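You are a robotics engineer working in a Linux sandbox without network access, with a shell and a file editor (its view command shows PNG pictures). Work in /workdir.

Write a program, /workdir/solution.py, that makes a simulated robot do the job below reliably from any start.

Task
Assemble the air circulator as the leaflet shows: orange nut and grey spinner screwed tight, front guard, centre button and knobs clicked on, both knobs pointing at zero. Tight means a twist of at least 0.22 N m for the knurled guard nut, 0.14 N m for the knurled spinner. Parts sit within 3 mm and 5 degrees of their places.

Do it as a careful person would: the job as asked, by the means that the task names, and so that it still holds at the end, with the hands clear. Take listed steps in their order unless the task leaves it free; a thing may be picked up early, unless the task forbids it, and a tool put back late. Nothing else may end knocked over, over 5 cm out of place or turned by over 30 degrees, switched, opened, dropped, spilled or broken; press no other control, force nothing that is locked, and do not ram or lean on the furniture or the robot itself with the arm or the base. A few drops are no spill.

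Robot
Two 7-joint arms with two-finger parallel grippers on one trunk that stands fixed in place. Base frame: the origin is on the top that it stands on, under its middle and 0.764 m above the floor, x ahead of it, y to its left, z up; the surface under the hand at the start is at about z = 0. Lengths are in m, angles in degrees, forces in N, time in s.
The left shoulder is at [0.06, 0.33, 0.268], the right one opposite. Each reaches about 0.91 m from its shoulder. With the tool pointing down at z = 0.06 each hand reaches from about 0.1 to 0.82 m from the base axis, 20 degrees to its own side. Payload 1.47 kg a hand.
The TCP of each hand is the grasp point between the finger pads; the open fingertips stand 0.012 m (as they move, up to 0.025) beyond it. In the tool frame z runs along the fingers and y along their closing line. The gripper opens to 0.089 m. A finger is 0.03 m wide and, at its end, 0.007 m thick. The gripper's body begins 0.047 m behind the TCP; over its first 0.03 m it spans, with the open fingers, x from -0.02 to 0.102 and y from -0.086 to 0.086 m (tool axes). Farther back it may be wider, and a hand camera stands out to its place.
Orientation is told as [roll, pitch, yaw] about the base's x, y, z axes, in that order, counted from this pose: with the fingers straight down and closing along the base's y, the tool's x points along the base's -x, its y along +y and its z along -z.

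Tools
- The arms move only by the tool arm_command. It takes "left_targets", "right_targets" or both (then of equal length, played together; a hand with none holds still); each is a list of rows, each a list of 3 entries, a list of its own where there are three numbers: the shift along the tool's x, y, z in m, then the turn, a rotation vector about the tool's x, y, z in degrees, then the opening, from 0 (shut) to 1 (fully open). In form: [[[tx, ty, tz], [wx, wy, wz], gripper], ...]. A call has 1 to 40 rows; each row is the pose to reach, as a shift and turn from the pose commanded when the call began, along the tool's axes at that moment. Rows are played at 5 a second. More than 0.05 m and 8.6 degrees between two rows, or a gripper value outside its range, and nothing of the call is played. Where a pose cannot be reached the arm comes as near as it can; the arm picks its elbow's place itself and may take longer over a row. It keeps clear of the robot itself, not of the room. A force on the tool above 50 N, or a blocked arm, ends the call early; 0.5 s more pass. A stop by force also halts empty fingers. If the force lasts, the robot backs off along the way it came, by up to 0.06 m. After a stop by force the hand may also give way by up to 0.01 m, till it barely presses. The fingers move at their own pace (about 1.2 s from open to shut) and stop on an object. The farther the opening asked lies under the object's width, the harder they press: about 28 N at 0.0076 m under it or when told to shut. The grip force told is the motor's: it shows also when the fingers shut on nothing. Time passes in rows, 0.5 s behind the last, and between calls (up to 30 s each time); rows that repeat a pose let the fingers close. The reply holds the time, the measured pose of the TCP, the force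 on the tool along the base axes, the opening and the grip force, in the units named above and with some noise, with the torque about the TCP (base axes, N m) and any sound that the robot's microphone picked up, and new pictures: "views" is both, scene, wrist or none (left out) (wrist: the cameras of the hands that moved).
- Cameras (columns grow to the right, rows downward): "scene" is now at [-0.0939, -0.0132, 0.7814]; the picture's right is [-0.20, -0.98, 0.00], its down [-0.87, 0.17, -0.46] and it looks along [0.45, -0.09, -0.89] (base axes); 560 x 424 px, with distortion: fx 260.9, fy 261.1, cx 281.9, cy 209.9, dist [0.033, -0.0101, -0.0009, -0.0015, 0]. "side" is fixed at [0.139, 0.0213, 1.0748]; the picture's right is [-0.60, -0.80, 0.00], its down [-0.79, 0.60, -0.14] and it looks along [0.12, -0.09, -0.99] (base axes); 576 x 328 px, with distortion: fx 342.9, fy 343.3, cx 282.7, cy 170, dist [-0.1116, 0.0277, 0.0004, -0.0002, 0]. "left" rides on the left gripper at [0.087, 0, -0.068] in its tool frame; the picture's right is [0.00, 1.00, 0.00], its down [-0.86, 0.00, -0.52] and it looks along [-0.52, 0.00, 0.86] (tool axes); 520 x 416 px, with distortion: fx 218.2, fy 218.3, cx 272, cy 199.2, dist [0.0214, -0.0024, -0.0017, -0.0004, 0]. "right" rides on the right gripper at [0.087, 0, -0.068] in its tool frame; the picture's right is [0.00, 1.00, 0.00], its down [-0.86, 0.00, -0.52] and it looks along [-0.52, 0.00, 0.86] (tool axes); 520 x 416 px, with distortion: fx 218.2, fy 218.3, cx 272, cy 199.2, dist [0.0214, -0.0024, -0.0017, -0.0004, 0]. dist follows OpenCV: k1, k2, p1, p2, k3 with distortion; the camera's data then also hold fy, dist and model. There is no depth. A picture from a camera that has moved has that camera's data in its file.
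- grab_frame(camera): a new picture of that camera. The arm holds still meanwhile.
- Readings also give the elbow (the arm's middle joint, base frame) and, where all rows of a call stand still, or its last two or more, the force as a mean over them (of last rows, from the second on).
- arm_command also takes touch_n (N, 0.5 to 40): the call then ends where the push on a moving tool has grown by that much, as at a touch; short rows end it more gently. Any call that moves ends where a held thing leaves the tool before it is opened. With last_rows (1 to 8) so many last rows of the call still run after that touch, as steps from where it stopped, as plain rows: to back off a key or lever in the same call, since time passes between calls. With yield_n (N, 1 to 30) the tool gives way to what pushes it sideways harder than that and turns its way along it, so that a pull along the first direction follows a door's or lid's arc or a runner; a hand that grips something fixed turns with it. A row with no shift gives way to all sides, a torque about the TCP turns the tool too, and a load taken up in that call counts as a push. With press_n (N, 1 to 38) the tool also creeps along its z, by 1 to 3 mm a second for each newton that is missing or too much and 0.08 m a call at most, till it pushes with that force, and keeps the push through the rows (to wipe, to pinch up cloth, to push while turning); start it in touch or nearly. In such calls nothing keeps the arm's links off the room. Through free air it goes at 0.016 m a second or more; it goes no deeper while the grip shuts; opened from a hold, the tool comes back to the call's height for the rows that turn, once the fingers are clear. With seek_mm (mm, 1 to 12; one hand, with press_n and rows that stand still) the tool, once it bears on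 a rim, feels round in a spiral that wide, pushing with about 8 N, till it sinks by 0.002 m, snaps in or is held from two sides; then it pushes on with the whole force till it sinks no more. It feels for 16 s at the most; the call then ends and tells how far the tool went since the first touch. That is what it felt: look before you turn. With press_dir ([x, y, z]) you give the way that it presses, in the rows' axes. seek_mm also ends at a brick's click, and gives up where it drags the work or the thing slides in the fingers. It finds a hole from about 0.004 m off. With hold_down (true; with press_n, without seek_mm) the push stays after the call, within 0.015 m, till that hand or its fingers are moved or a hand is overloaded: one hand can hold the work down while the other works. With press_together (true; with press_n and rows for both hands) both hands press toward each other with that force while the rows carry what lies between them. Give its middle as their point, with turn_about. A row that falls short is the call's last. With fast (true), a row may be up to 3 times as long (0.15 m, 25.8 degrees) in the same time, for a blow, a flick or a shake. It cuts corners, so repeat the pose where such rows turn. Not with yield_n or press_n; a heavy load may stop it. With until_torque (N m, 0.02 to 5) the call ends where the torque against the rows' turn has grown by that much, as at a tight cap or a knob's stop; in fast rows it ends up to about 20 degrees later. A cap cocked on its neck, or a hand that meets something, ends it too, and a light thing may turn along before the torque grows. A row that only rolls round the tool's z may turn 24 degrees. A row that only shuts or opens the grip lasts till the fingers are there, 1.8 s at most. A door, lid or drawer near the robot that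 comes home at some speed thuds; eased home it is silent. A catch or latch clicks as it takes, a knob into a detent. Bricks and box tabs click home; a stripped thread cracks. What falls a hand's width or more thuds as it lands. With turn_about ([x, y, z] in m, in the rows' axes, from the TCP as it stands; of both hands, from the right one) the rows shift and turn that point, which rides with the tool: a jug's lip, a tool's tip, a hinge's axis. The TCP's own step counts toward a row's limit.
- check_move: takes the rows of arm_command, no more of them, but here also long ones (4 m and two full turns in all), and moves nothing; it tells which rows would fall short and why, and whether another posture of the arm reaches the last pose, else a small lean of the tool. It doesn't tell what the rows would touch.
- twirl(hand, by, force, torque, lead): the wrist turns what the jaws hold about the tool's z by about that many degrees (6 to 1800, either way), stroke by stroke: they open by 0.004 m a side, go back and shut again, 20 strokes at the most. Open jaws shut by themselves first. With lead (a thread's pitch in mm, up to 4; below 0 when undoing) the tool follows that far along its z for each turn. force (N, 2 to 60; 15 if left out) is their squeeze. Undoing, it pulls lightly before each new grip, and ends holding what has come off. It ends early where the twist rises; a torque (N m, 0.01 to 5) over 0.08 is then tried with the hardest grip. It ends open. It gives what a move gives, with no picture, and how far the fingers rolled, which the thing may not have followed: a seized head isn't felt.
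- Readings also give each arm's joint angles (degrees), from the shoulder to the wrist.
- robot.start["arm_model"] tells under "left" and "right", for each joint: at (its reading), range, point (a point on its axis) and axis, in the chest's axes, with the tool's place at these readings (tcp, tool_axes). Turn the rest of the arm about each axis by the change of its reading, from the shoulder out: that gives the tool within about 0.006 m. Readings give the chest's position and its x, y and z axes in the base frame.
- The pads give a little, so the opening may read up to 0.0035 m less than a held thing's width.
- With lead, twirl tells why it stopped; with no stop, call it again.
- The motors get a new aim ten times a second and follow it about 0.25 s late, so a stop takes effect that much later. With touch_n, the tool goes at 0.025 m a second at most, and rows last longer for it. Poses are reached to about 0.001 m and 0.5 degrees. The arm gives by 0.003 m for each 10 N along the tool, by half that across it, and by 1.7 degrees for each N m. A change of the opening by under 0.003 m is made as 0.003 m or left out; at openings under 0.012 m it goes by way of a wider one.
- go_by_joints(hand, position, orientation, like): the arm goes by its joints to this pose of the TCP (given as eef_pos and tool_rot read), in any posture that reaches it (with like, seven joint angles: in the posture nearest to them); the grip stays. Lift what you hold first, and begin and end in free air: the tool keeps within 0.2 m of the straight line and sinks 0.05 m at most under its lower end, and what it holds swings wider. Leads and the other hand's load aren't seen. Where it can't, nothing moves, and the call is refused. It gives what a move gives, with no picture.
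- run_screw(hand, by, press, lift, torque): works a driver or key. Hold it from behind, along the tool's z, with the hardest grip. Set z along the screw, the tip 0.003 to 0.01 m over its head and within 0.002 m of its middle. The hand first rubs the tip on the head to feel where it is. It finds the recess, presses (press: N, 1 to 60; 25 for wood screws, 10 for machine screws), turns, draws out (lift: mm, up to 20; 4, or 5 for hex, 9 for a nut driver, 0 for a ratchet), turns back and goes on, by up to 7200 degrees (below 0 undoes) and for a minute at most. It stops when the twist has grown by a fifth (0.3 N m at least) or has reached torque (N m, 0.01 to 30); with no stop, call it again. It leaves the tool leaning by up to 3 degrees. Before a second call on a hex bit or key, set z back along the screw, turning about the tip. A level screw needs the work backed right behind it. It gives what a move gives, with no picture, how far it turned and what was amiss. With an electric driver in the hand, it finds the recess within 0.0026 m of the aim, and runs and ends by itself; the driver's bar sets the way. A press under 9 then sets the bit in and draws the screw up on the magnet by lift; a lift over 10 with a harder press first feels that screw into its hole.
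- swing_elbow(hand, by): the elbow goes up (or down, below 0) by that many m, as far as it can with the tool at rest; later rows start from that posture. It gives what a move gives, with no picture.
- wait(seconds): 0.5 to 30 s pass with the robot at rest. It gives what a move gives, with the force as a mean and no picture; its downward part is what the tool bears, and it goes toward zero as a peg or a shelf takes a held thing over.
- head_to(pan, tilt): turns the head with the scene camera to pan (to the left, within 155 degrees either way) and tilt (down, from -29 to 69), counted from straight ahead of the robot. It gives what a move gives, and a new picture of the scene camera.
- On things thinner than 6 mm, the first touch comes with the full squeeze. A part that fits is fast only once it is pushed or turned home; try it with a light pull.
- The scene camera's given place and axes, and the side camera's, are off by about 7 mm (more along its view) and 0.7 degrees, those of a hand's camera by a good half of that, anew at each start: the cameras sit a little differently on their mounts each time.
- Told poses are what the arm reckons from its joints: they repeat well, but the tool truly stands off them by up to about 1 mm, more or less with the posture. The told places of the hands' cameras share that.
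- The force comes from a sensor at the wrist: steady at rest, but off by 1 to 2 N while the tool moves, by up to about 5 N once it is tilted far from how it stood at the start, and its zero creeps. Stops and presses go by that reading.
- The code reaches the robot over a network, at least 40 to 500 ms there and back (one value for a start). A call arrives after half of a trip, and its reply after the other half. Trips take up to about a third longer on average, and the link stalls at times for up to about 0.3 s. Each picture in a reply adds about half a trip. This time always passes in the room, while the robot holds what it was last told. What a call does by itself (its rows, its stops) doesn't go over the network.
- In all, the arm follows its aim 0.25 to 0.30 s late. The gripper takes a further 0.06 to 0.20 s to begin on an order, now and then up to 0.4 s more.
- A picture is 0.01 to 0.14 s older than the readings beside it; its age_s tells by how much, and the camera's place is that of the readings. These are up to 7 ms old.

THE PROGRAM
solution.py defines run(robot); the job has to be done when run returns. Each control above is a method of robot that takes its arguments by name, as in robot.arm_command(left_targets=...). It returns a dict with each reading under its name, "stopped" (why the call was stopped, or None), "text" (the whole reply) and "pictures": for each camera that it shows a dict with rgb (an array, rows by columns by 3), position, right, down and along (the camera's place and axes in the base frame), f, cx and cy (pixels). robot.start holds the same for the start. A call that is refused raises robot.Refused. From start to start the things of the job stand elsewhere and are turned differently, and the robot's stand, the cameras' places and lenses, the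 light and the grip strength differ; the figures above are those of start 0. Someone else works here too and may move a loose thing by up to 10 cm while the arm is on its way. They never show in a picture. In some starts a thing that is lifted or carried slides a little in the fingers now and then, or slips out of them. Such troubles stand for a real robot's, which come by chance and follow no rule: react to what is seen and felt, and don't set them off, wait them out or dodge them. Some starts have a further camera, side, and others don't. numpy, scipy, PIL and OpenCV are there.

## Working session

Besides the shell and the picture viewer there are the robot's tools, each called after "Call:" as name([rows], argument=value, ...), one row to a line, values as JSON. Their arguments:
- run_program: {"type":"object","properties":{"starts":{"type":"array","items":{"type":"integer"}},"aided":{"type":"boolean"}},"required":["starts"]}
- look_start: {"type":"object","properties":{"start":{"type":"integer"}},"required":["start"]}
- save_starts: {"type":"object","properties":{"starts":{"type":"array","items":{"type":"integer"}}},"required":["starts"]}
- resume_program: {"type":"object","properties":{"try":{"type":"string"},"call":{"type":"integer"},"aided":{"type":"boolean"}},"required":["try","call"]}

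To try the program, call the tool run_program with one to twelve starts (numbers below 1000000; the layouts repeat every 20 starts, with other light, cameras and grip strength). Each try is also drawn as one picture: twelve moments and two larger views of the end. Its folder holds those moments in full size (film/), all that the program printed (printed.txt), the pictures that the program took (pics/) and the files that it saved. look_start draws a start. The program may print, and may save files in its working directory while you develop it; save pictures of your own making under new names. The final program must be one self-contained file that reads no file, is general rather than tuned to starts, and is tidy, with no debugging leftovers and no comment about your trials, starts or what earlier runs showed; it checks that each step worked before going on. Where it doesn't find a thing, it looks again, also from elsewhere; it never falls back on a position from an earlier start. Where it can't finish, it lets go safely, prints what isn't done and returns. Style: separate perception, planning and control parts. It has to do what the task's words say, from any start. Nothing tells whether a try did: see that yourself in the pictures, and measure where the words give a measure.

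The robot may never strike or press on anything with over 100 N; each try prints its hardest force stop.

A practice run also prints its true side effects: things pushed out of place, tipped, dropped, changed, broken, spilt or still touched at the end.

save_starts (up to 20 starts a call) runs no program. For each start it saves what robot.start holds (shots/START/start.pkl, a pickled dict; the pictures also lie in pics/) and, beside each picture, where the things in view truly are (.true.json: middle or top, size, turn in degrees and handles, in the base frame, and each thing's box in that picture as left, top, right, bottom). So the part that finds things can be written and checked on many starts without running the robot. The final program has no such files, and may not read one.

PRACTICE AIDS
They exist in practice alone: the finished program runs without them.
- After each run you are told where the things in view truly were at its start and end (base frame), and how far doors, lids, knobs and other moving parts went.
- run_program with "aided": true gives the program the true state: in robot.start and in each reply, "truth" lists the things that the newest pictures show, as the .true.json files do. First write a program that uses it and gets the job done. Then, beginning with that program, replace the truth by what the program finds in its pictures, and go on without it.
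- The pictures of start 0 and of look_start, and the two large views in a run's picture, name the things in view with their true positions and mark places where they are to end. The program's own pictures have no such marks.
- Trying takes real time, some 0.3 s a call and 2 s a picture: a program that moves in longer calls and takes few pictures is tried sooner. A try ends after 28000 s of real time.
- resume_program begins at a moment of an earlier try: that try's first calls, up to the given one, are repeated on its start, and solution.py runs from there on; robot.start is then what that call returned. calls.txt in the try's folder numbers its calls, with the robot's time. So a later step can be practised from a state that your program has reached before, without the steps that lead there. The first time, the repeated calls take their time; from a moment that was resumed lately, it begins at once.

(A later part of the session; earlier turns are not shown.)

```bash
cd /workdir && cat src/52_workplace.py src/50_hand.py
```

```text
class Workplace:
    """Moves the hands clear of things, and keeps the scene up to date by looking."""

    def __init__(self, robot):
        self.robot = robot
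        self.hands = [Hand(robot, Arm(robot.start, side)) for side in ("left", "right")]
        self.working = self.hands[0]
        self.scene = Scene()
        self.planner = Planner([hand.arm for hand in self.hands], self.scene)

    @property
    def idle(self):
        return next(hand for hand in self.hands if hand is not self.working)

    def outfit(self, hand):
        """Points on a hand and on what it holds, and the obstacles for them."""
        points = hand_points(max(hand.opening, hand.gap), hand.grip)
        return points, self.scene.solids(self.scene.held if hand.grip else None)

    def travel(self, hand, goal):
        """Goes to a pose; a steep lean is given up before the hand travels, and taken up after."""
        for pose in (hand.pose, goal):
            if pose.steep:
                sweep = [pose] + hand.arm.path(pose, replace(pose, lean=0.0))
                self.cross(hand, sweep[-1].at(self.planner.transit_height(sweep, *self.outfit(hand), pose.position[2])))
        self.cross(hand, goal)

    def cross(self, hand, goal):
        """Goes up, across and down to a pose; a part is carried no higher than it has to be."""
        poses = [hand.pose] + hand.arm.path(hand.pose, goal)
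        if hand.grip is not None:
            legs = [(end.position[2], end) for end in self.planner.low_way(poses, *self.outfit(hand))]
        else:
            lowest, blind = min(hand.position[2], goal.position[2]), self.scene.stand is None
            height = 0.32 if blind else self.planner.transit_height(poses, *self.outfit(hand), lowest)
            legs = [(max(height, hand.position[2]), goal.at(max(height, goal.position[2])))]
        for height, end in legs:
            hand.move(hand.pose.at(height), within=0.005, step=0.04)
            hand.swing(end)
        hand.move(goal)

    def park(self, hand):
        if hand.miss(hand.arm.parking()) > 0.02:
            self.travel(hand, hand.arm.parking())

    def use(self, arm):
        """The hand of this arm, with the other one out of its way."""
        self.working = next(hand for hand in self.hands if hand.arm is arm)
        self.park(self.idle)
        return self.working

    def look_from(self, hand, point, roll):
        """A view from over a point; empty fingers open wide for it."""
        self.use(hand.arm)
        pose, (points, solids) = self.planner.viewpoint(hand.arm, point, roll), self.outfit(hand)
        points = np.vstack([points, hand_points(FULL_OPENING)])
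        self.travel(hand, pose.at(self.planner.transit_height([pose], points, solids, point[2])))
        if hand.grip is None:
            hand.open(FULL_OPENING)
        return hand.look()

    def overview(self):
        """Finds the board and the stand roughly, with the head."""
        for hand in self.hands:
            self.park(hand)
        for pan, tilt in ((0.0, 62.0), (-25.0, 58.0), (25.0, 58.0), (0.0, 48.0)):
            view = View(self.robot.head_to(pan=pan, tilt=tilt)["pictures"]["scene"])
            board = find_board([view])
            found = search([view], STAND, board, least=0.3) if board else []
            if found:
                self.scene.board = replace(board, half=np.maximum(board.half, BOARD_HALF))
                self.scene.stand = replace(found[0], yaw=stand_bearing([view], found[0].position))
                return
        raise Trouble("the motor stand is nowhere to be seen")

    def calibrate(self, hand):
        """Finds how the hand's camera sits, from views of the stand from all sides."""
        views = []
        for roll, aside, z in ((-80, 0.08, 0.27), (-130, 0.0, 0.2), (-40, 0.0, 0.2),
                               (40, 0.0, 0.2), (130, 0.0, 0.2), (80, -0.08, 0.27)):
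            middle = self.scene.stand.to_base(np.array([-0.03, 0.0, z]))
            views.append(self.look_from(hand, middle + aside * unit(hand.arm.azimuth(middle) + 90.0), roll))
            if len(views) == 1:
                for found in recognise(views[0], STAND, around(self.scene.stand.position, 0.12), height=0.004):
                    self.scene.stand = replace(found, position=at_height(found.position, BOARD_TOP))
        stand = fit(views, STAND.outlines, self.scene.stand, yaw=3.0, mount=hand.mount)
        if stand.quality < 0.55:
            hand.mount[:] = 0.0
            return False
        self.scene.stand = stand
        return True

    def board_view(self, hand, ahead, aside, roll):
        point = self.scene.board.place.to_base(np.array([ahead, aside * np.sign(hand.arm.base[1]), 0.32]))
        return self.look_from(hand, point, wrap(self.scene.board.place.yaw + roll - hand.arm.azimuth(point)))

    def prepare(self):
        """Gets to know the cameras and the place of everything."""
        self.overview()
        views = []
        for hand in self.hands:
            if not any(self.calibrate(hand) for _ in range(3)):
                raise Trouble("the motor stand does not show clearly")
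            views.append(self.board_view(hand, 0.05, 0.19, 0.0))
        board = find_board(views)
        if board is not None and np.allclose(board.half, BOARD_HALF, atol=0.03):
            self.scene.board = board
        self.identify(views)
        self.survey()

    def sighting(self, views, item, area):
        """The best place in this area at which the views show a part like this item and no other item."""
        scene, part = self.scene, item.part
        others = [scene.target(other, 0.0) if other.mounted else other.place.position for other in scene.items
                  if other.part is part and other is not item and other.place is not None]
        found = [place for view in views for place in recognise(view, part, area, 2)
                 if all(level_distance(place.position, other) > part.radius for other in others)]
        best = max(found, key=lambda place: place.quality, default=None)
        return best and replace(best, yaw=scene.board.place.yaw)

    def identify(self, views):
        """Gives the loose items whose places are not known those that show on the board in these views."""
        for item in self.scene.loose():
            item.place = item.place or self.sighting(views, item, self.scene.board)

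    def tour(self):
        """Views of the board from more and more sides."""
        for spot in ((0.05, 0.19, 0), (0.0, 0.27, 60), (0.0, 0.10, -60), (-0.04, 0.25, -70), (0.08, 0.08, 50)):
            for hand in sorted(self.hands, key=lambda hand: hand.miss(hand.arm.parking()), reverse=True):
                yield self.board_view(hand, *spot)

    def survey(self):
        """Looks on till every loose item is found."""
        views = self.tour()
        while unseen := [item for item in self.scene.loose() if item.place is None]:
            view = next(views, None)
            if view is None:
                raise Trouble(f"the {unseen[0].part.name} is nowhere to be seen")
            self.identify([view])

    def look_round(self, point):
        """Views of a point from three sides, with the hand that gets there best."""
        hand = min(self.hands, key=lambda hand: abs(hand.arm.radius(point) - 0.35) - 0.1 * (hand is self.working))
        rolls = (-115.0, 0.0, 115.0) if hand.arm.roll(hand.pose) < 0.0 else (115.0, 0.0, -115.0)
        return [self.look_from(hand, point, roll) for roll in rolls]

    def attitude(self, views, item, point):
        """An item's place near a point: at rest on the ground, unless it shows much better otherwise; or None."""
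        scene, part = self.scene, item.part
        resting, free = examine(views, part, point, scene.ground(point)), examine(views, part, point)
        near = 0.012 + 0.6 * part.radius
        options = [(place.quality + bonus, place) for place, bonus in ((resting, 0.15), (free, 0.0))
                   if np.linalg.norm(part.middle(place) - point) < near and scene.admits(item, place)]
        return max(options, key=lambda option: option[0])[1] if options else None

    def guesses(self, views, item, ruled_out):
        """Places anywhere on the table, in any attitude, at which the views may show this item; the likeliest first."""
        part, scene, last = item.part, self.scene, item.place.position
        table = Area(Place(at_height(scene.board.place.position, 0.004), scene.board.place.yaw), scene.board.half + 0.2)
        places = [self.attitude(views, item, point) for point in blobs(views, part, table, 8)
                  if all(np.linalg.norm(point - middle) > 0.015 for middle in ruled_out)]
        return sorted((place for place in places if place is not None and place.quality > 0.4),
                      key=lambda place: level_distance(place.position, last) - 2.0 * scene.credit(item, place))

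    def sightings(self, item):
        """Places at which close views show a lost item, with the views: where it was, at the stand, anywhere."""
        part, last, views, ruled_out = item.part, item.place.position, [], []
        for more in (lambda: self.look_round(at_height(last, np.clip(last[2] + 0.15, 0.19, 0.3))),
                     lambda: self.look_round(at_height(self.scene.stand.position, 0.3)), self.tour):
            views += more()
            for guess in self.guesses(views, item, ruled_out)[:2]:
                ruled_out.append(part.middle(guess))
                before, item.place = item.place, guess
                close = self.look_round(item.middle + (0.12 + part.radius) * UP)
                item.place, place = before, self.attitude(close, item, ruled_out[-1])
                if place is not None and place.quality > 0.5:
                    yield place, close

    def find(self, item):
        """Looks for a lost item till it shows beyond doubt; failing that, takes the best that was seen."""
        part, last, found = item.part, item.place, []
        for place, views in self.sightings(item):
            found.append((self.scene.credit(item, place), place, views))
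            if found[-1][0] > 0.54:
                break
        if found:
            _, place, views = max(found, key=lambda sighting: sighting[0])
            if part.small and level_distance(place.position, self.scene.stand.position) < 0.12:
                self.follow_stand(views, 0.03)
            shift = np.linalg.norm(part.middle(place) - part.middle(last))
            still_on_side = shift < 0.015 and max(abs(last.tilt - 90.0), abs(place.tilt - 90.0)) < 20.0
            ends_alike = still_on_side or part in (NUT, ROTOR)
            item.place = part.turned_over(place) if ends_alike and place.axes[:, 2] @ last.axes[:, 2] < 0.0 else place
            item.face_down = part is ROTOR and blade_sweep(views, item.place) < 0.0
            item.lost, item.astray = False, not self.lies_ready(views, item) or item.astray and shift < 0.008

    def lies_ready(self, views, item):
        """Whether an item stands upright on its socket or in plain view on the board; if so, it is placed exactly."""
        part, place, scene = item.part, item.place, self.scene
        if scene.on_socket(item):
            item.place = Place(at_height(place.position, scene.target(item, part.rests)[2]))
            return True
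        if (place.tilt > 20.0 or abs(place.position[2] - BOARD_TOP) > 0.005
                or scene.board.inset(place.position) < 0.6 * part.radius):
            return False
        upright = Place(at_height(item.middle, BOARD_TOP))
        upright = fit(views, part.outlines, pull_in(views[-1], part.outlines, upright, 0.004))
        if upright.quality > 0.5:
            item.place = upright
        return upright.quality > 0.5

    def locate(self, hand, item):
        """Measures where a loose item is, from where the hand stands."""
        view, part = hand.look(), item.part
        place = fit([view], part.outlines, pull_in(view, part.outlines, item.place, 0.006))
        if place.quality < 0.5:
            place = self.sighting([view], item, around(item.place.position, 0.13))
            if place is None or self.scene.ground(place.position) != self.scene.ground(item.place.position):
                item.astray = True
                raise Trouble(f"the {part.name} is not where it was")
        yaw = pointer_bearing(view, place.position) if part is KNOB else item.place.yaw
        if yaw is None:
            item.astray = True
            raise Trouble("the knob's pointer does not show")
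        return replace(place, yaw=yaw)

    def stand_in(self, view, radius):
        """The stand as this view shows it, no farther than radius from where it was."""
        scene, outlines = self.scene, self.scene.stand_outlines()
        guess = pull_in(view, outlines, scene.stand, radius)
        if radius > 0.05 and not scene.guarded:
            guess = next(iter(recognise(view, STAND, around(scene.stand.position, radius))), guess)
        stand = fit([view], outlines, guess, yaw=1e-3 if scene.guarded else 3.0)
        return replace(stand, position=at_height(stand.position, BOARD_TOP))

    def follow_stand(self, views, radius):
        """Takes the stand's place from the view that shows it best; tells whether one does."""
        stand = max((self.stand_in(view, radius) for view in views), key=lambda place: place.quality)
        if stand.quality > 0.42:
            self.scene.stand = stand
        return stand.quality > 0.42

    def inspect_stand(self, hand):
        """Measures where the stand is, and so that all on it sits right: from where the hand is, or from above."""
        above = at_height(self.scene.stand.position, 0.28)
        for view in chain([hand.look()], (self.look_from(hand, above, roll) for roll in (0.0, 90.0, -90.0))):
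            if hand.grip is not None:
                view.hide(hand.position + hand.grip.points() @ hand.axes.T)
            if self.follow_stand([view], 0.004) or self.follow_stand([view], 0.12):
                return
        raise Trouble("the motor stand does not show as it should")

    def shows_seated(self, view, item):
        """Whether the item's colours or its outlines show on its seat."""
        seat = Place(self.scene.target(item, item.part.seat))
        outlines = [outline for outline in item.part.outlines if not outline.hole]
        return bool(search([view], item.part, around(seat.position, 0.004), least=0.75)
                    or fit([view], outlines, pull_in(view, outlines, seat, 0.003)).quality > 0.4)


# ---------------------------------------------------------------------------------------------
# Control
# ---------------------------------------------------------------------------------------------

class Trouble(Exception):
    """A step did not work out."""
    patience = 5    # how often the same trouble is borne


class Slip(Trouble):
    """A part left the fingers."""
    patience = 12


class Refusal(Trouble):
    """The robot would not make a move."""


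class Knock(Trouble):
    """A hand ran into something."""


class Hand:
    """One arm with its gripper and its camera."""

    def __init__(self, robot, arm):
        self.robot, self.arm, self.side = robot, arm, arm.side
        self.reading = robot.start
        self.opening = FULL_OPENING     # as commanded
        self.grip = None                # how it holds what it holds
        self.dropped_at = None          # where that was when it slipped out
        self.mount = np.zeros(6)        # correction of the camera's place
        self.wood = None
        self.sounds = ""
        self.loaded = False

    def read(self, name):
        return np.array(self.reading[f"{self.side}_{name}"])

    @property
    def position(self):
        return self.read("eef_pos")

    @property
    def axes(self):
        return Rotation.from_euler("xyz", self.read("tool_rot"), degrees=True).as_matrix() @ FINGERS_DOWN

    @property
    def pose(self):
        camera_side, closing_line, _ = self.axes.T
        heading = wrap(bearing(closing_line) + 90.0)
        return Pose(self.position, heading, bearing([camera_side @ unit(heading), -camera_side[2]]))

    @property
    def gap(self):
        return float(self.read("finger_gap"))

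    def call(self, tool, may_stop=False, **arguments):
        """Uses one of the robot's tools; tells whether it stopped early, where it may."""
        try:
            self.reading = getattr(self.robot, tool)(**arguments)
        except self.robot.Refused as refused:
            raise Refusal(f"the {self.side} arm refused a move: {refused}") from refused
        self.sounds += " ".join(line for line in self.reading["text"].splitlines() if line.startswith("heard"))
        stopped = self.reading["stopped"] or ""
        emptied = "left the tool" in stopped
        if self.grip is not None and (emptied or self.gap < 0.2 * self.grip.part.width):
            lost, self.dropped_at, self.grip = self.grip.part, self.grip.place(self.pose), None
            raise Slip(f"the {lost.name} slipped out of the fingers")
        if stopped and not emptied and not may_stop:
            raise Knock(f"the {self.side} hand was {stopped}")
        return bool(stopped)

    def look(self):
        view = View(self.robot.grab_frame(camera=self.side)["pictures"][self.side], self.mount, self.wood)
        self.wood = view.wood
        for faces in finger_blocks(self.gap):
            view.hide(self.position + block_points(faces) @ self.axes.T)
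        return view

    def rest(self, seconds=0.5):
        self.call("wait", seconds=seconds)

    def rows(self, goal, step):
        shift = self.axes.T @ (goal.position - self.position)
        turn = Rotation.from_matrix(self.axes.T @ goal.axes).as_rotvec(degrees=True)
        count = int(np.ceil(max(np.linalg.norm(shift) / step, np.linalg.norm(turn) / 8.0, 1.0)))
        return [(share * shift, share * turn) for share in np.arange(1, count + 1) / count]

    def play(self, rows, **options):
        targets = [[list(map(float, shift)), list(map(float, turn)), self.opening / FULL_OPENING]
                   for shift, turn in rows]
        return self.call("arm_command", **{f"{self.side}_targets": targets}, **options)

    def stay(self, count=1, **options):
        return self.play([(np.zeros(3), np.zeros(3))] * count, **options)

    def open(self, opening):
        self.grip, before, self.opening = None, self.opening, min(opening, FULL_OPENING)
        if self.opening != before:
            self.stay()

    def shut(self):
        self.opening = 0.0
        self.stay()

    def miss(self, goal):
        """How far the tool is from a pose; a degree counts as a millimetre."""
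        turn = Rotation.from_matrix(self.axes.T @ goal.axes).magnitude()
        return max(np.linalg.norm(goal.position - self.position), 0.001 * np.degrees(turn))

    def move(self, goal, within=0.003, step=0.025):
        """Goes straight to a pose, and corrects till it is there."""
        for _ in range(3):
            if self.miss(goal) <= within:
                return
            self.play(self.rows(goal, step)[:40])
        if self.miss(goal) > max(within, 0.004):
            raise Trouble(f"the {self.side} hand cannot get to where it is needed")

    def swing(self, goal):
        """Goes round the arm's base to a pose, by its joints, so that the elbow stays up."""
        for pose in self.arm.path(self.pose, goal, 0.15, 80.0):
            joints, reached = self.arm.solve([pose])
            orientation = Rotation.from_matrix(pose.axes @ FINGERS_DOWN).as_euler("xyz", degrees=True)
            if reached[0]:
                with suppress(Refusal):
                    self.call("go_by_joints", hand=self.side, position=pose.position.tolist(),
                              orientation=orientation.tolist(), like=joints[0].tolist())
                    continue
            for between in self.arm.path(self.pose, pose, 0.15, 40.0):
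                self.play(self.rows(between, 0.04))

    def feel(self, goal, way=-UP, step=0.002, force=3.0):
        """Lines up with a pose, then goes slowly this way toward it; tells whether it touched something."""
        shift, turn = self.rows(goal, 1.0)[-1]
        way = self.axes.T @ way
        left = np.linspace(shift @ way, 0.0, int(np.clip(shift @ way / step, 1, 40)) + 1)[1:]
        return self.play([(shift - distance * way, turn) for distance in left], touch_n=force, may_stop=True)

    def holds_fast(self):
        """Tries what the fingers are shut on with a light pull, and goes back; tells whether it stayed."""
        start = self.pose
        fast = self.feel(start.shifted(0.006 * UP), UP)
        self.move(start, within=0.001)
        return fast

    def bear_on(self, goal):
        """Goes down onto something and at once a little farther, since a light thing wanders under a bare touch."""
        self.play(self.rows(goal.shifted(-0.003 * UP), 0.004), may_stop=True)

    def press(self, force):
        """Pushes straight down, giving way sideways."""
        self.stay(8, press_n=force, yield_n=1.0, press_dir=(-self.axes[2]).tolist(), may_stop=True)
        self.loaded = force > 1.0

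    def settle(self, force):
        """Pushes till the tool sinks no more."""
        for _ in range(5):
            before = self.position[2]
            self.press(force)
            if before - self.position[2] < 0.0004:
                return

    def ease(self):
        """Takes off the load of a push, so that the tool does not spring when it comes free."""
        if self.loaded:
            self.press(1.0)

    def press_till_click(self, forces, beyond=0):
        """Pushes harder and harder, then beyond that by some millimetres; tells whether it clicked."""
        for force in forces:
            if "snap" not in self.sounds:
                self.press(force)
        for _ in range(beyond):
            if "snap" not in self.sounds and not self.reading["stopped"]:
                self.play([(-0.001 * self.axes[2], np.zeros(3))] * 2, may_stop=True)
        self.ease()
        return "snap" in self.sounds

    def twirl(self, turns, lead, torque):
        """Screws on by up to so many turns; tells how many it made and whether the twist rose."""
        stopped = self.call("twirl", hand=self.side, by=360.0 * max(turns, -5.0), force=25.0, lead=lead,
                            torque=torque, may_stop=True)
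        self.opening = self.gap
        return self.reading["fingers rolled"] / 360.0, stopped

    def twist(self):
        """The torque about the upright that the tool bears: the mean of the last reading and a new one."""
        last = self.read("moment")[2]
        self.rest()
        return float(last + self.read("moment")[2]) / 2
```

```bash
cd /workdir && cat src/44_planner.py src/40_kinematics.py
```

```text
@dataclass(frozen=True)
class Grip:
    """How a part sits in the hand as it is put down."""
    part: Part
    lean: float
    foot: np.ndarray      # from the TCP to the point under the part, with x along the heading
    turn: float = 0.0     # the part's yaw, counted from the heading
    tilt: float = 0.0     # its tilt toward the heading
    swing: float = 0.0    # by how much more it and the hand are tilted as it is picked up

    @classmethod
    def nominal(cls, part, lean, side=0.0, along=None, tilt=0.0):
        """The grip with the part's axis crossing the fingertips at this distance from their middle."""
        along, slope = 0.005 * np.sign(lean) if along is None else along, np.sin(np.radians(lean))
        fingers = Pose(np.zeros(3), 0.0, lean).axes @ [along, 0.0, fingertip(part.width)]
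        height = part.tips + 0.015 * abs(slope) - along * slope
        return cls(part, lean, fingers + [0.0, side * part.rim_grip, -height], tilt=tilt)

    @classmethod
    def shared(cls, part, tilt=0.0):
        """The grip on a part, upright or upside down, that leaves the lower half of its side to the other hand."""
        grip, tips = cls.nominal(part, 0.0, tilt=tilt), part.height - part.wall / 2 if tilt else part.wall / 2
        return replace(grip, foot=grip.foot - max(tips - part.tips, 0.0) * UP)

    @classmethod
    def turning(cls, part, first, last):
        """The grip that turns a part from its side toward upright as the hand goes from one lean to another.

        It is as deep as the fingertips clear the ground before and after. The part tips the last bit by itself.
        """
        def depth(lean):
            return fingertip(part.width) * unit(lean)[0] + 0.015 * abs(unit(lean)[1]) + 0.002

        swing = first - last
        tilt = np.sign(swing) * 90.0 - swing
        before, after = part.half_height(tilt + swing) - depth(first), part.half_height(tilt) - depth(last)
        along = (after * unit(swing)[0] - before) / unit(swing)[1]
        return cls(part, last, np.array([along, 0.0, -depth(last)]), tilt=tilt, swing=swing)

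    @property
    def settles(self):
        """The tilt with which the part comes to rest once it is let go."""
        return 90.0 * round(self.tilt / 90.0)

    def taken(self, pose, place):
        """The grip that comes about on an upright part with the hand in this pose; the jaws centre it between them."""
        along, _, height = about_z(-pose.heading) @ (place.position - pose.position)
        return replace(self, lean=pose.lean, foot=np.array([along, self.foot[1], height]),
                       turn=wrap(place.yaw - pose.heading))

    def pose(self, foot, heading):
        return Pose(foot - about_z(heading) @ self.foot, heading, self.lean)

    def pose_on(self, place, heading):
        """The pose that takes the part where and as it lies."""
        part, swing = self.part, wrap(place.tilt_toward(heading) - self.tilt)
        if part.small:
            point, from_foot = part.height / 2 * UP, part.half_height(self.tilt) * UP
        else:
            point = from_foot = np.array([0.0, -self.foot[1], part.tips])
        held = place.position + place.tip.apply(about_z(heading) @ point)
        return Pose(held - tipping(swing, heading).apply(about_z(heading) @ (self.foot + from_foot)),
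                    heading, self.lean + swing)

    def misfit(self, place, heading):
        """What speaks against taking the part at this heading: the jaws would have to twist it."""
        sideways = np.degrees(np.arcsin(np.clip(abs(place.axes[:, 2] @ unit(heading + 90.0)), 0.0, 1.0)))
        beyond = wrap(place.tilt_toward(heading) - self.tilt - self.swing)
        fits = sideways < (35.0 if self.part.small else 15.0) and abs(beyond) < (25.0 if self.swing else 60.0)
        return (sideways / 15.0) ** 2 if fits else np.inf

    def place(self, pose):
        return Place(pose.position + about_z(pose.heading) @ self.foot, pose.heading + self.turn)

    def points(self):
        """The part's hull, in the tool frame."""
        hull = tipping(self.tilt, 0.0).apply(self.part.hull() - self.part.height / 2 * UP)
        return (hull + self.part.half_height(self.tilt) * UP + self.foot) @ Pose(np.zeros(3), 0.0, self.lean).axes


@dataclass(frozen=True)
class Plan:
    arm: Arm
    grip: Grip
    opening: float
    pick_heading: float
    put_heading: float
    cost: float


@cache
def empty_hand_points(opening):
    return np.vstack([block_points(faces, 0.0105 if faces[0][0] > 0.0 else 0.016)
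                      for faces in finger_blocks(opening) + BODY_BLOCKS[1:]])


def hand_points(opening, grip=None):
    return empty_hand_points(opening) if grip is None else np.vstack([empty_hand_points(opening), grip.points()])


def clearance(poses, points, solids, shifts=np.zeros((1, 1, 3)), enough=0.025):
    """For each pose, and over these shifts of it, the least distance from tool points to solids."""
    cloud = np.array([pose.position + points @ pose.axes.T for pose in poses])[:, None] + shifts[:, :, None]
    cloud = cloud.reshape(len(poses), -1, 3)
    room = np.full(len(poses), enough)
    middle = cloud.mean((0, 1))
    spread = np.linalg.norm((cloud - middle)[..., :2], axis=2).max()
    heights = cloud[..., 2].min(0)
    for solid in solids:
        if solid.level_gap(middle) < spread + enough:
            room = np.minimum(room, solid.distance(cloud[:, heights < solid.top + enough]).min(1, initial=enough))
    return room


class Planner:
    """Chooses the hand, the grip and the headings with which a part is taken and put."""

    HEADINGS = np.arange(0.0, 360.0, 10.0)
    LEANS = (0.0, 7.0, -7.0, 13.0, -13.0, 19.0, -19.0, 26.0, -26.0)
    STEEP_LEANS = (33.0, -35.0, -45.0, -57.0)    # as far as the camera and the body clear the ground

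    def __init__(self, arms, scene):
        self.arms, self.scene = arms, scene

    def reachable(self, arm, poses, solids=()):
        """Whether the arm gets to each pose, with the hand and the forearm clear of the robot and of these solids."""
        joints, fine = arm.solve(poses)
        tcp, tool, links, _ = arm.forward(joints)
        camera, back, wrist, elbow = tcp + 0.1 * tool[..., 0], tcp - 0.25 * tool[..., 2], links[:, 5], links[:, 3]
        other = next(other for other in self.arms if other is not arm)
        for points, column, room in ((tcp, other.base, 0.25), (camera, other.base, 0.19), (back, other.base, 0.2),
                                     (camera, arm.base, 0.14), (back, HEAD_COLUMN, 0.15)):
            fine &= np.linalg.norm((points - column)[:, :2], axis=1) > room
        for solid in solids:
            fine &= solid.distance(np.linspace(wrist, elbow, 6)).min(0) > 0.055
        return fine

    def costs(self, arm, poses, opening, solids, along_tool):
        """What speaks against each pose and the way to it; infinite where it cannot be used."""
        ways = np.array([-pose.axes[:, 2] if along_tool else UP for pose in poses])
        steep = any(pose.steep for pose in poses)
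        above = [replace(pose.shifted(0.10 * way), lean=share * pose.lean)
                 for share in ((1.0, 0.5, 0.0) if steep else (1.0,)) for pose, way in zip(poses, ways)]
        reached = self.reachable(arm, poses + above, solids if steep else ())
        usable = np.flatnonzero(reached.reshape(-1, len(poses)).all(0))
        costs = np.full(len(poses), np.inf)
        if len(usable):
            points = hand_points(opening)
            lowest = min(pose.position[2] + (points @ pose.axes[2]).min() for pose in poses)
            shifts = (ways[usable, None] * np.array([[0.0], [0.025], [0.06], [0.10], [0.10]])
                      + np.outer([0.0, 0.0, 0.0, 0.0, 0.06], UP))
            higher = [solid for solid in solids if solid.top > lowest]
            room = clearance([poses[k] for k in usable], points, higher, shifts)
            roll = np.array([arm.roll(poses[k]) for k in usable])
            snags = np.array([sum(map(poses[k].resembles, self.scene.snags)) for k in usable])
            stretch = max(arm.radius(poses[0].position) - 0.5, 0.0)
            cost = 3.0 * ramp(room, 0.02, 0.0) ** 2 + 0.2 * (roll / 90.0) ** 2 + 8.0 * stretch + 2.0 * snags
            costs[usable] = np.where(room > 0.0025, cost, np.inf)
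        return costs

    def pick_costs(self, arm, grip, place, opening, solids):
        """For each heading, what speaks against picking a part up with this grip."""
        poses = [grip.pose_on(place, heading) for heading in self.HEADINGS]
        costs = np.array([grip.misfit(place, pose.heading) if -66.0 < pose.lean < 38.0 else np.inf for pose in poses])
        fitting = np.flatnonzero(np.isfinite(costs))
        if len(fitting):
            costs[fitting] += self.costs(arm, [poses[k] for k in fitting], opening, solids, True)
        return costs

    def put_costs(self, arm, grip, foot, solids, turn=0.0):
        """For each heading, turned by this much, what speaks against putting a part down with this grip."""
        return self.costs(arm, [grip.pose(foot, heading + turn) for heading in self.HEADINGS],
                          grip.part.width + 0.016, solids, False)

    @staticmethod
    def burden(lean):
        return 0.0 if lean == 0 else 0.6 + abs(lean) / 15.0

    def mounting(self, item, place=None):
        """The plan that takes an item from its place to the stand as it will be by its turn, or None."""
        place, part, best = place or item.place, item.part, None
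        solids, seat = self.scene.solids(item, ahead=True), self.scene.target(item, part.seat)
        turn = wrap(self.scene.stand.yaw - place.yaw) if part is KNOB else 0.0
        for lean, arm, side in product(self.LEANS[:1] if part.lead else self.LEANS, self.arms, part.sides):
            if best is not None and best.cost <= self.burden(lean):
                break
            grip = Grip.nominal(part, lean, side)
            picks = self.pick_costs(arm, grip, place, part.opening, solids)
            if np.isfinite(picks).any():
                puts = self.put_costs(arm, grip, seat, solids, turn)
                pick, put = [(picks + puts).argmin()] * 2 if part is KNOB else (picks.argmin(), puts.argmin())
                cost = self.burden(lean) + picks[pick] + puts[put]
                if cost < (np.inf if best is None else best.cost):
                    best = Plan(arm, grip, part.opening, self.HEADINGS[pick], self.HEADINGS[put] + turn, cost)
        return best

    def passing(self, item, place):
        """The plan to pick up an item that rests upside down, so as to pass it to the other hand; or None."""
        if place.tilt < 175.0 or not item.part.small:
            return None
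        grip, opening, solids = Grip.shared(item.part, 180.0), item.part.opening, self.scene.solids(item)
        arm, costs = min(((arm, self.pick_costs(arm, grip, place, opening, solids)) for arm in self.arms),
                         key=lambda option: option[1].min())
        plan = Plan(arm, grip, opening, self.HEADINGS[costs.argmin()], None, costs.min())
        return plan if np.isfinite(plan.cost) else None

    @staticmethod
    def quarter_turns(part):
        return [Grip.turning(part, 33.0, -35.0), Grip.turning(part, -35.0, 33.0)]

    def grips(self, item):
        """The grips for an item as it lies, each with what speaks against it, the handiest first."""
        part = item.part
        tilt = 90.0 * round(item.place.tilt / 90.0) if part.small else 0.0
        grips = [(0.0, grip) for grip in self.quarter_turns(part)] if tilt == 90 else []
        leans = self.LEANS + self.STEEP_LEANS[:1 if part.rim_grip else None]
        for lean, side, way in product(leans, part.sides, (1.0, -1.0) if tilt == 90 else (1.0,)):
            usual = 0.005 * np.sign(lean)
            for along in sorted({usual, 0.0, 0.010, -0.010}):
                if along * lean >= 0.0 and (abs(lean) < 30.0 or abs(along) > 0.005):
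                    grips.append((self.burden(lean) + 50.0 * abs(along) + 200.0 * max(abs(usual) - abs(along), 0.0)
                                  + 15.0 * bool(tilt), Grip.nominal(part, lean, side, along, way * tilt)))
        return sorted(grips, key=lambda option: option[0])

    def picks(self, item, opening, solids):
        """The better ways to pick an item up as it lies, as plans that lack the heading to put it down with."""
        plans = []
        for (burden, grip), arm in product(self.grips(item), self.arms):
            if len(plans) > 3 and burden > plans[0].cost + 1.0 and not plans[0].grip.swing:
                break
            costs = burden + self.pick_costs(arm, grip, item.place, opening, solids)
            if np.isfinite(costs.min()):
                plans.append(Plan(arm, grip, opening, self.HEADINGS[costs.argmin()], None, costs.min()))
                plans.sort(key=lambda plan: plan.cost)
        return plans[:8]

    def strokes(self, part, spots, solids):
        """The arms and grips that can turn a part from its side and put it upright on one of these spots."""
        return [(arm, grip) for arm, grip in product(self.arms, self.quarter_turns(part))
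                if any(np.isfinite(self.put_costs(arm, grip, spot, solids)).any() for spot in spots)]

    def turning_costs(self, strokes, tilt, spot, solids):
        """For each heading with which a part is put down on its side, what speaks against turning it upright."""
        costs = np.full(len(self.HEADINGS), np.inf)
        for arm, grip in strokes:
            poses = [grip.pose_on(grip.part.laid(spot, grip.tilt + grip.swing, heading), heading)
                     for heading in self.HEADINGS]
            picks = self.costs(arm, poses, grip.part.opening, solids, True)
            costs = np.minimum(costs, np.roll(picks, len(picks) // 2 if grip.swing * tilt < 0 else 0))
        return costs

    def free_spots(self, item, near, count=5, apart=0.035):
        """Spots on the board with room for the part and the fingers, and away from strays; the handiest first."""
        part, scene = item.part, self.scene
        spots = scene.board.grown(-0.7 * part.radius - 0.015).grid(0.01).reshape(-1, 3)
        from_edge = scene.board.inset(spots) - part.radius
        room = np.min([solid.level_gap(spots) for solid in scene.solids(item, ahead=True)], 0) - part.radius
        for other in scene.items:
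            if other is not item and (other.lost or other.astray):
                room = np.minimum(room, np.linalg.norm((spots - other.middle)[:, :2], axis=1)
                                  - other.part.radius - part.radius - 0.04)
        from_bases = np.min([np.linalg.norm((spots - arm.base)[:, :2], axis=1) for arm in self.arms], 0)
        from_shaft = np.linalg.norm(spots - scene.stand.position, axis=1)
        cost = (np.linalg.norm(spots - at_height(near, BOARD_TOP), axis=1) + 0.4 * ramp(room, 0.04, 0.0)
                + ramp(from_bases, 0.25, 0.19) + 0.5 * ramp(from_shaft, 0.18, 0.12) + ramp(from_edge, 0.02, -0.01))
        chosen = []
        for index in np.argsort(cost):
            if room[index] > 0.008 and all(level_distance(spots[index], spot) > apart for spot in chosen):
                chosen.append(spots[index])
                if len(chosen) == count:
                    break
        return chosen

    def spots_for(self, item):
        """Free spots near an item, and some all over the board."""
        return self.free_spots(item, item.place.position) + self.free_spots(item, item.place.position, 10, 0.08)[1:]

    def relocation(self, item):
        """For an item that lies awkwardly: how awkward a better spot would be, a plan and that spot; or None."""
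        part, solids, options = item.part, self.scene.solids(item), []
        bottom = item.place.to_base(part.hull())[:, 2].min()
        higher = [solid for solid in solids if solid.top > bottom + 0.005]
        picks = self.picks(item, part.opening, higher) or self.picks(item, part.width + 0.009, higher)
        spots = self.spots_for(item)
        strokes = cache(lambda: self.strokes(part, spots, solids))
        for spot in spots:
            plans, turning = [], cache(lambda tilt: self.turning_costs(strokes(), tilt, spot, solids))
            for pick in picks:
                if plans and pick.cost > min(plan.cost for plan in plans):
                    break
                costs = pick.cost + self.put_costs(pick.arm, pick.grip, spot, solids)
                if abs(pick.grip.settles) == 90:
                    costs += turning(pick.grip.settles)
                if np.isfinite(costs.min()):
                    plans.append(replace(pick, put_heading=self.HEADINGS[costs.argmin()], cost=costs.min()))
            if not plans:
                continue
            plan = min(plans, key=lambda plan: plan.cost)
            laid = part.laid(spot, plan.grip.settles, 0.0, item.place.yaw + plan.put_heading - plan.pick_heading)
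            onward = self.passing(item, laid) or plan if plan.grip.settles else self.mounting(item, laid)
            options.append((10.0 if onward is None else onward.cost, plan, spot))
            if options[-1][0] < 1.2 or len(options) > 5 and min(option[0] for option in options) < 15.0:
                break
        return min(options, key=lambda option: option[0], default=None)

    def setting_down(self, arm, grip, item):
        """A free spot on the board for a held item and the hand's heading there, or None."""
        solids, options = self.scene.solids(item), []
        for spot in self.spots_for(item):
            costs = self.put_costs(arm, grip, spot, solids)
            options.append((costs.min(), spot, self.HEADINGS[costs.argmin()]))
            if costs.min() < 1.0:
                break
        cost, *option = min(options, key=lambda option: option[0], default=(np.inf,))
        return option if np.isfinite(cost) else None

    @staticmethod
    def meeting(arm, grip):
        """The pose in which this arm holds a part out to the other hand, above all that is on the board."""
        side = np.sign(arm.base[1])
        place = grip.part.laid(np.array([0.38, 0.0, 0.32]), grip.tilt + 4.0 * side - 90.0, -90.0 * side)
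        return grip.pose_on(place, -90.0 * side)

    def push(self, arm, item, heading):
        """A pose, near this heading, in which the shut fingertips bear on the middle of an item's top.

        A loose knob may creep round under flat fingertips, so it gets their edge.
        """
        top, solids = self.scene.target(item, item.part.rests + item.part.click_top), self.scene.solids(item)
        for lean in sorted(self.LEANS, key=lambda lean: abs(abs(lean) - (15.0 if item.part is KNOB else 0.0))):
            lowest_edge = np.array([0.013 * np.sign(lean), 0.0, fingertip(0.0)])
            poses = [Pose(top, heading + turn, lean) for turn in self.HEADINGS]
            poses = [pose.shifted(-pose.axes @ lowest_edge) for pose in poses]
            costs = self.costs(arm, poses, 0.0, solids, False) + np.abs(wrap(self.HEADINGS)) / 60.0
            if np.isfinite(costs.min()):
                return poses[costs.argmin()]
        return None

    def transit_height(self, poses, points, solids, lowest):
        """The lowest height of the TCP, from this one up, at which it passes through these poses in the clear."""
        ground = BOARD_TOP + 0.015 - min((points @ pose.axes[2]).min() for pose in poses)
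        for z in np.arange(max(lowest, ground), 0.42, 0.015):
            if clearance([pose.at(z) for pose in poses], points, solids).min() > 0.024:
                return z
        return 0.42

    def low_way(self, poses, points, solids):
        """Level stretches through these poses, each as its last pose: first upward, then downward, and all low."""
        lowest = min(poses[0].position[2], poses[-1].position[2])
        needed = [self.transit_height(pair, points, solids, lowest) for pair in zip(poses, poses[1:])]
        needed[0], needed[-1] = max(needed[0], poses[0].position[2]), max(needed[-1], poses[-1].position[2])
        heights = np.minimum(np.maximum.accumulate(needed), np.maximum.accumulate(needed[::-1])[::-1])
        stretches = []
        for pose, z in zip(poses[1:], heights):
            if not stretches or np.ptp([z] + [passed.position[2] for passed in stretches[-1]]) > 0.02:
                stretches.append([])
            stretches[-1].append(pose.at(z))
        return [stretch[-1].at(max(pose.position[2] for pose in stretch)) for stretch in stretches]

    def way_out(self, pose, points, solids):
        """The first pose, going back along the tool, from which the way straight up is no tighter."""
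        upward = np.outer(np.arange(0.0, 0.16, 0.02), UP)[None]
        for back in (0.0, 0.03, 0.06):
            out = pose.backed(back)
            if clearance([out], points, solids, upward)[0] > min(0.008, 0.9 * clearance([out], points, solids)[0]):
                return out
        return pose.backed(0.10)

    def viewpoint(self, arm, point, roll):
        """A pose over this point, or as near to it as the arm gets upright."""
        azimuth = arm.azimuth(point)
        shifts = sorted(np.arange(-0.3, 0.31, 0.02), key=abs)
        poses = [Pose(point + shift * unit(azimuth), azimuth + roll) for shift in shifts]
        fine = self.reachable(arm, poses) & [0.22 < arm.radius(pose.position) < 0.58 for pose in poses]
        return poses[fine.argmax()]


# ---------------------------------------------------------------------------------------------
# Planning
# ---------------------------------------------------------------------------------------------

class Arm:
    """One arm's kinematics, in the posture with the elbow above the line to the tool."""

    FREE = [0, 1, 3, 4, 5, 6]
    MARGIN = np.array([10.0, 6.0, 10.0, 6.0, 25.0, 10.0, 25.0])

    def __init__(self, start, side):
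        model = start["arm_model"][side]
        chest, origin = np.array(start["chest axes"]).T, np.array(start["chest position"])
        self.side = side
        self.reading = np.array(model["at"])
        self.limits = np.array(model["range"])
        self.limits[5, 0] = 10.0    # so that the wrist never straightens
        self.points = np.array(model["point"]) @ chest.T + origin
        self.hinges = np.array(model["axis"]) @ chest.T
        self.hinges /= np.linalg.norm(self.hinges, axis=1, keepdims=True)
        self.tcp = chest @ model["tcp"] + origin
        self.tool = chest @ np.array(model["tool_axes"]).T
        self.base = at_height(self.points[0], 0.0)

    def azimuth(self, point):
        return bearing(point - self.base)

    def radius(self, point):
        return level_distance(point, self.base)

    def roll(self, pose):
        """The tool's heading, counted from the direction in which the arm reaches out."""
        return wrap(pose.heading - self.azimuth(pose.position))

    def path(self, start, goal, step=0.03, turn=15.0):
        """Poses from start to goal on a way round the arm's base; the wrist stays within its range."""
        first, last = (np.array([self.azimuth(pose.position), self.radius(pose.position), pose.position[2],
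                                 self.roll(pose), pose.lean]) for pose in (start, goal))
        swing, reach, rise, roll, lean = last - first
        length = np.linalg.norm([np.radians(swing) * max(first[1], last[1]), reach, rise])
        count = int(np.ceil(max(length / step, np.hypot(swing + roll, 3.0 * lean) / turn, 1.0)))
        return [Pose(self.base + radius * unit(azimuth) + z * UP, azimuth + roll, lean)
                for azimuth, radius, z, roll, lean in np.linspace(first, last, count + 1)[1:]]

    def parking(self):
        azimuth = 80.0 * np.sign(self.base[1])
        return Pose(self.base + 0.36 * unit(azimuth) + 0.42 * UP, azimuth)

    def forward(self, joints):
        count = len(joints)
        turn, shift = np.tile(np.eye(3), (count, 1, 1)), np.zeros((count, 3))
        points, hinges = [], []
        for index, (point, hinge) in enumerate(zip(self.points, self.hinges)):
            points.append(turn @ point + shift)
            hinges.append(turn @ hinge)
            angles = np.radians(joints[:, index] - self.reading[index])
            step = Rotation.from_rotvec(angles[:, None] * hinge).as_matrix()
            shift = shift + np.einsum("nij,nj->ni", turn, point - step @ point)
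            turn = turn @ step
        return turn @ self.tcp + shift, turn @ self.tool, np.stack(points, 1), np.stack(hinges, 1)

    def solve(self, poses):
        """Joint angles for each pose, and whether they reach it well inside the joints' ranges."""
        positions = np.array([pose.position for pose in poses])
        axes = np.array([pose.axes for pose in poses])
        joints = np.tile([0.0, 0.0, 0.0, 110.0, 0.0, 70.0, 0.0], (len(poses), 1))
        joints[:, 0] = [np.sign(self.hinges[0, 2]) * self.azimuth(p) for p in positions]
        wrist_sense = np.sign(self.forward(joints[:1])[3][0, 6, 2])
        joints[:, 6] = [wrist_sense * self.roll(pose) for pose in poses]
        for _ in range(25):
            tcp, tool, points, hinges = self.forward(joints)
            turn = Rotation.from_matrix(axes @ tool.transpose(0, 2, 1)).as_rotvec()
            error = np.hstack([positions - tcp, 0.3 * turn])
            rates = np.concatenate([np.cross(hinges, tcp[:, None] - points), 0.3 * hinges], 2)
            rates = rates[:, self.FREE]
            normal = rates @ rates.transpose(0, 2, 1) + 1e-4 * np.eye(6)
            step = np.degrees(np.linalg.solve(normal, rates @ error[:, :, None]))[:, :, 0]
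            joints[:, self.FREE] += step / np.maximum(1.0, np.abs(step).max(1, keepdims=True) / 20.0)
        inside = (joints > self.limits[:, 0] + self.MARGIN) & (joints < self.limits[:, 1] - self.MARGIN)
        return joints, inside.all(1) & (np.linalg.norm(error, axis=1) < 5e-4)
```

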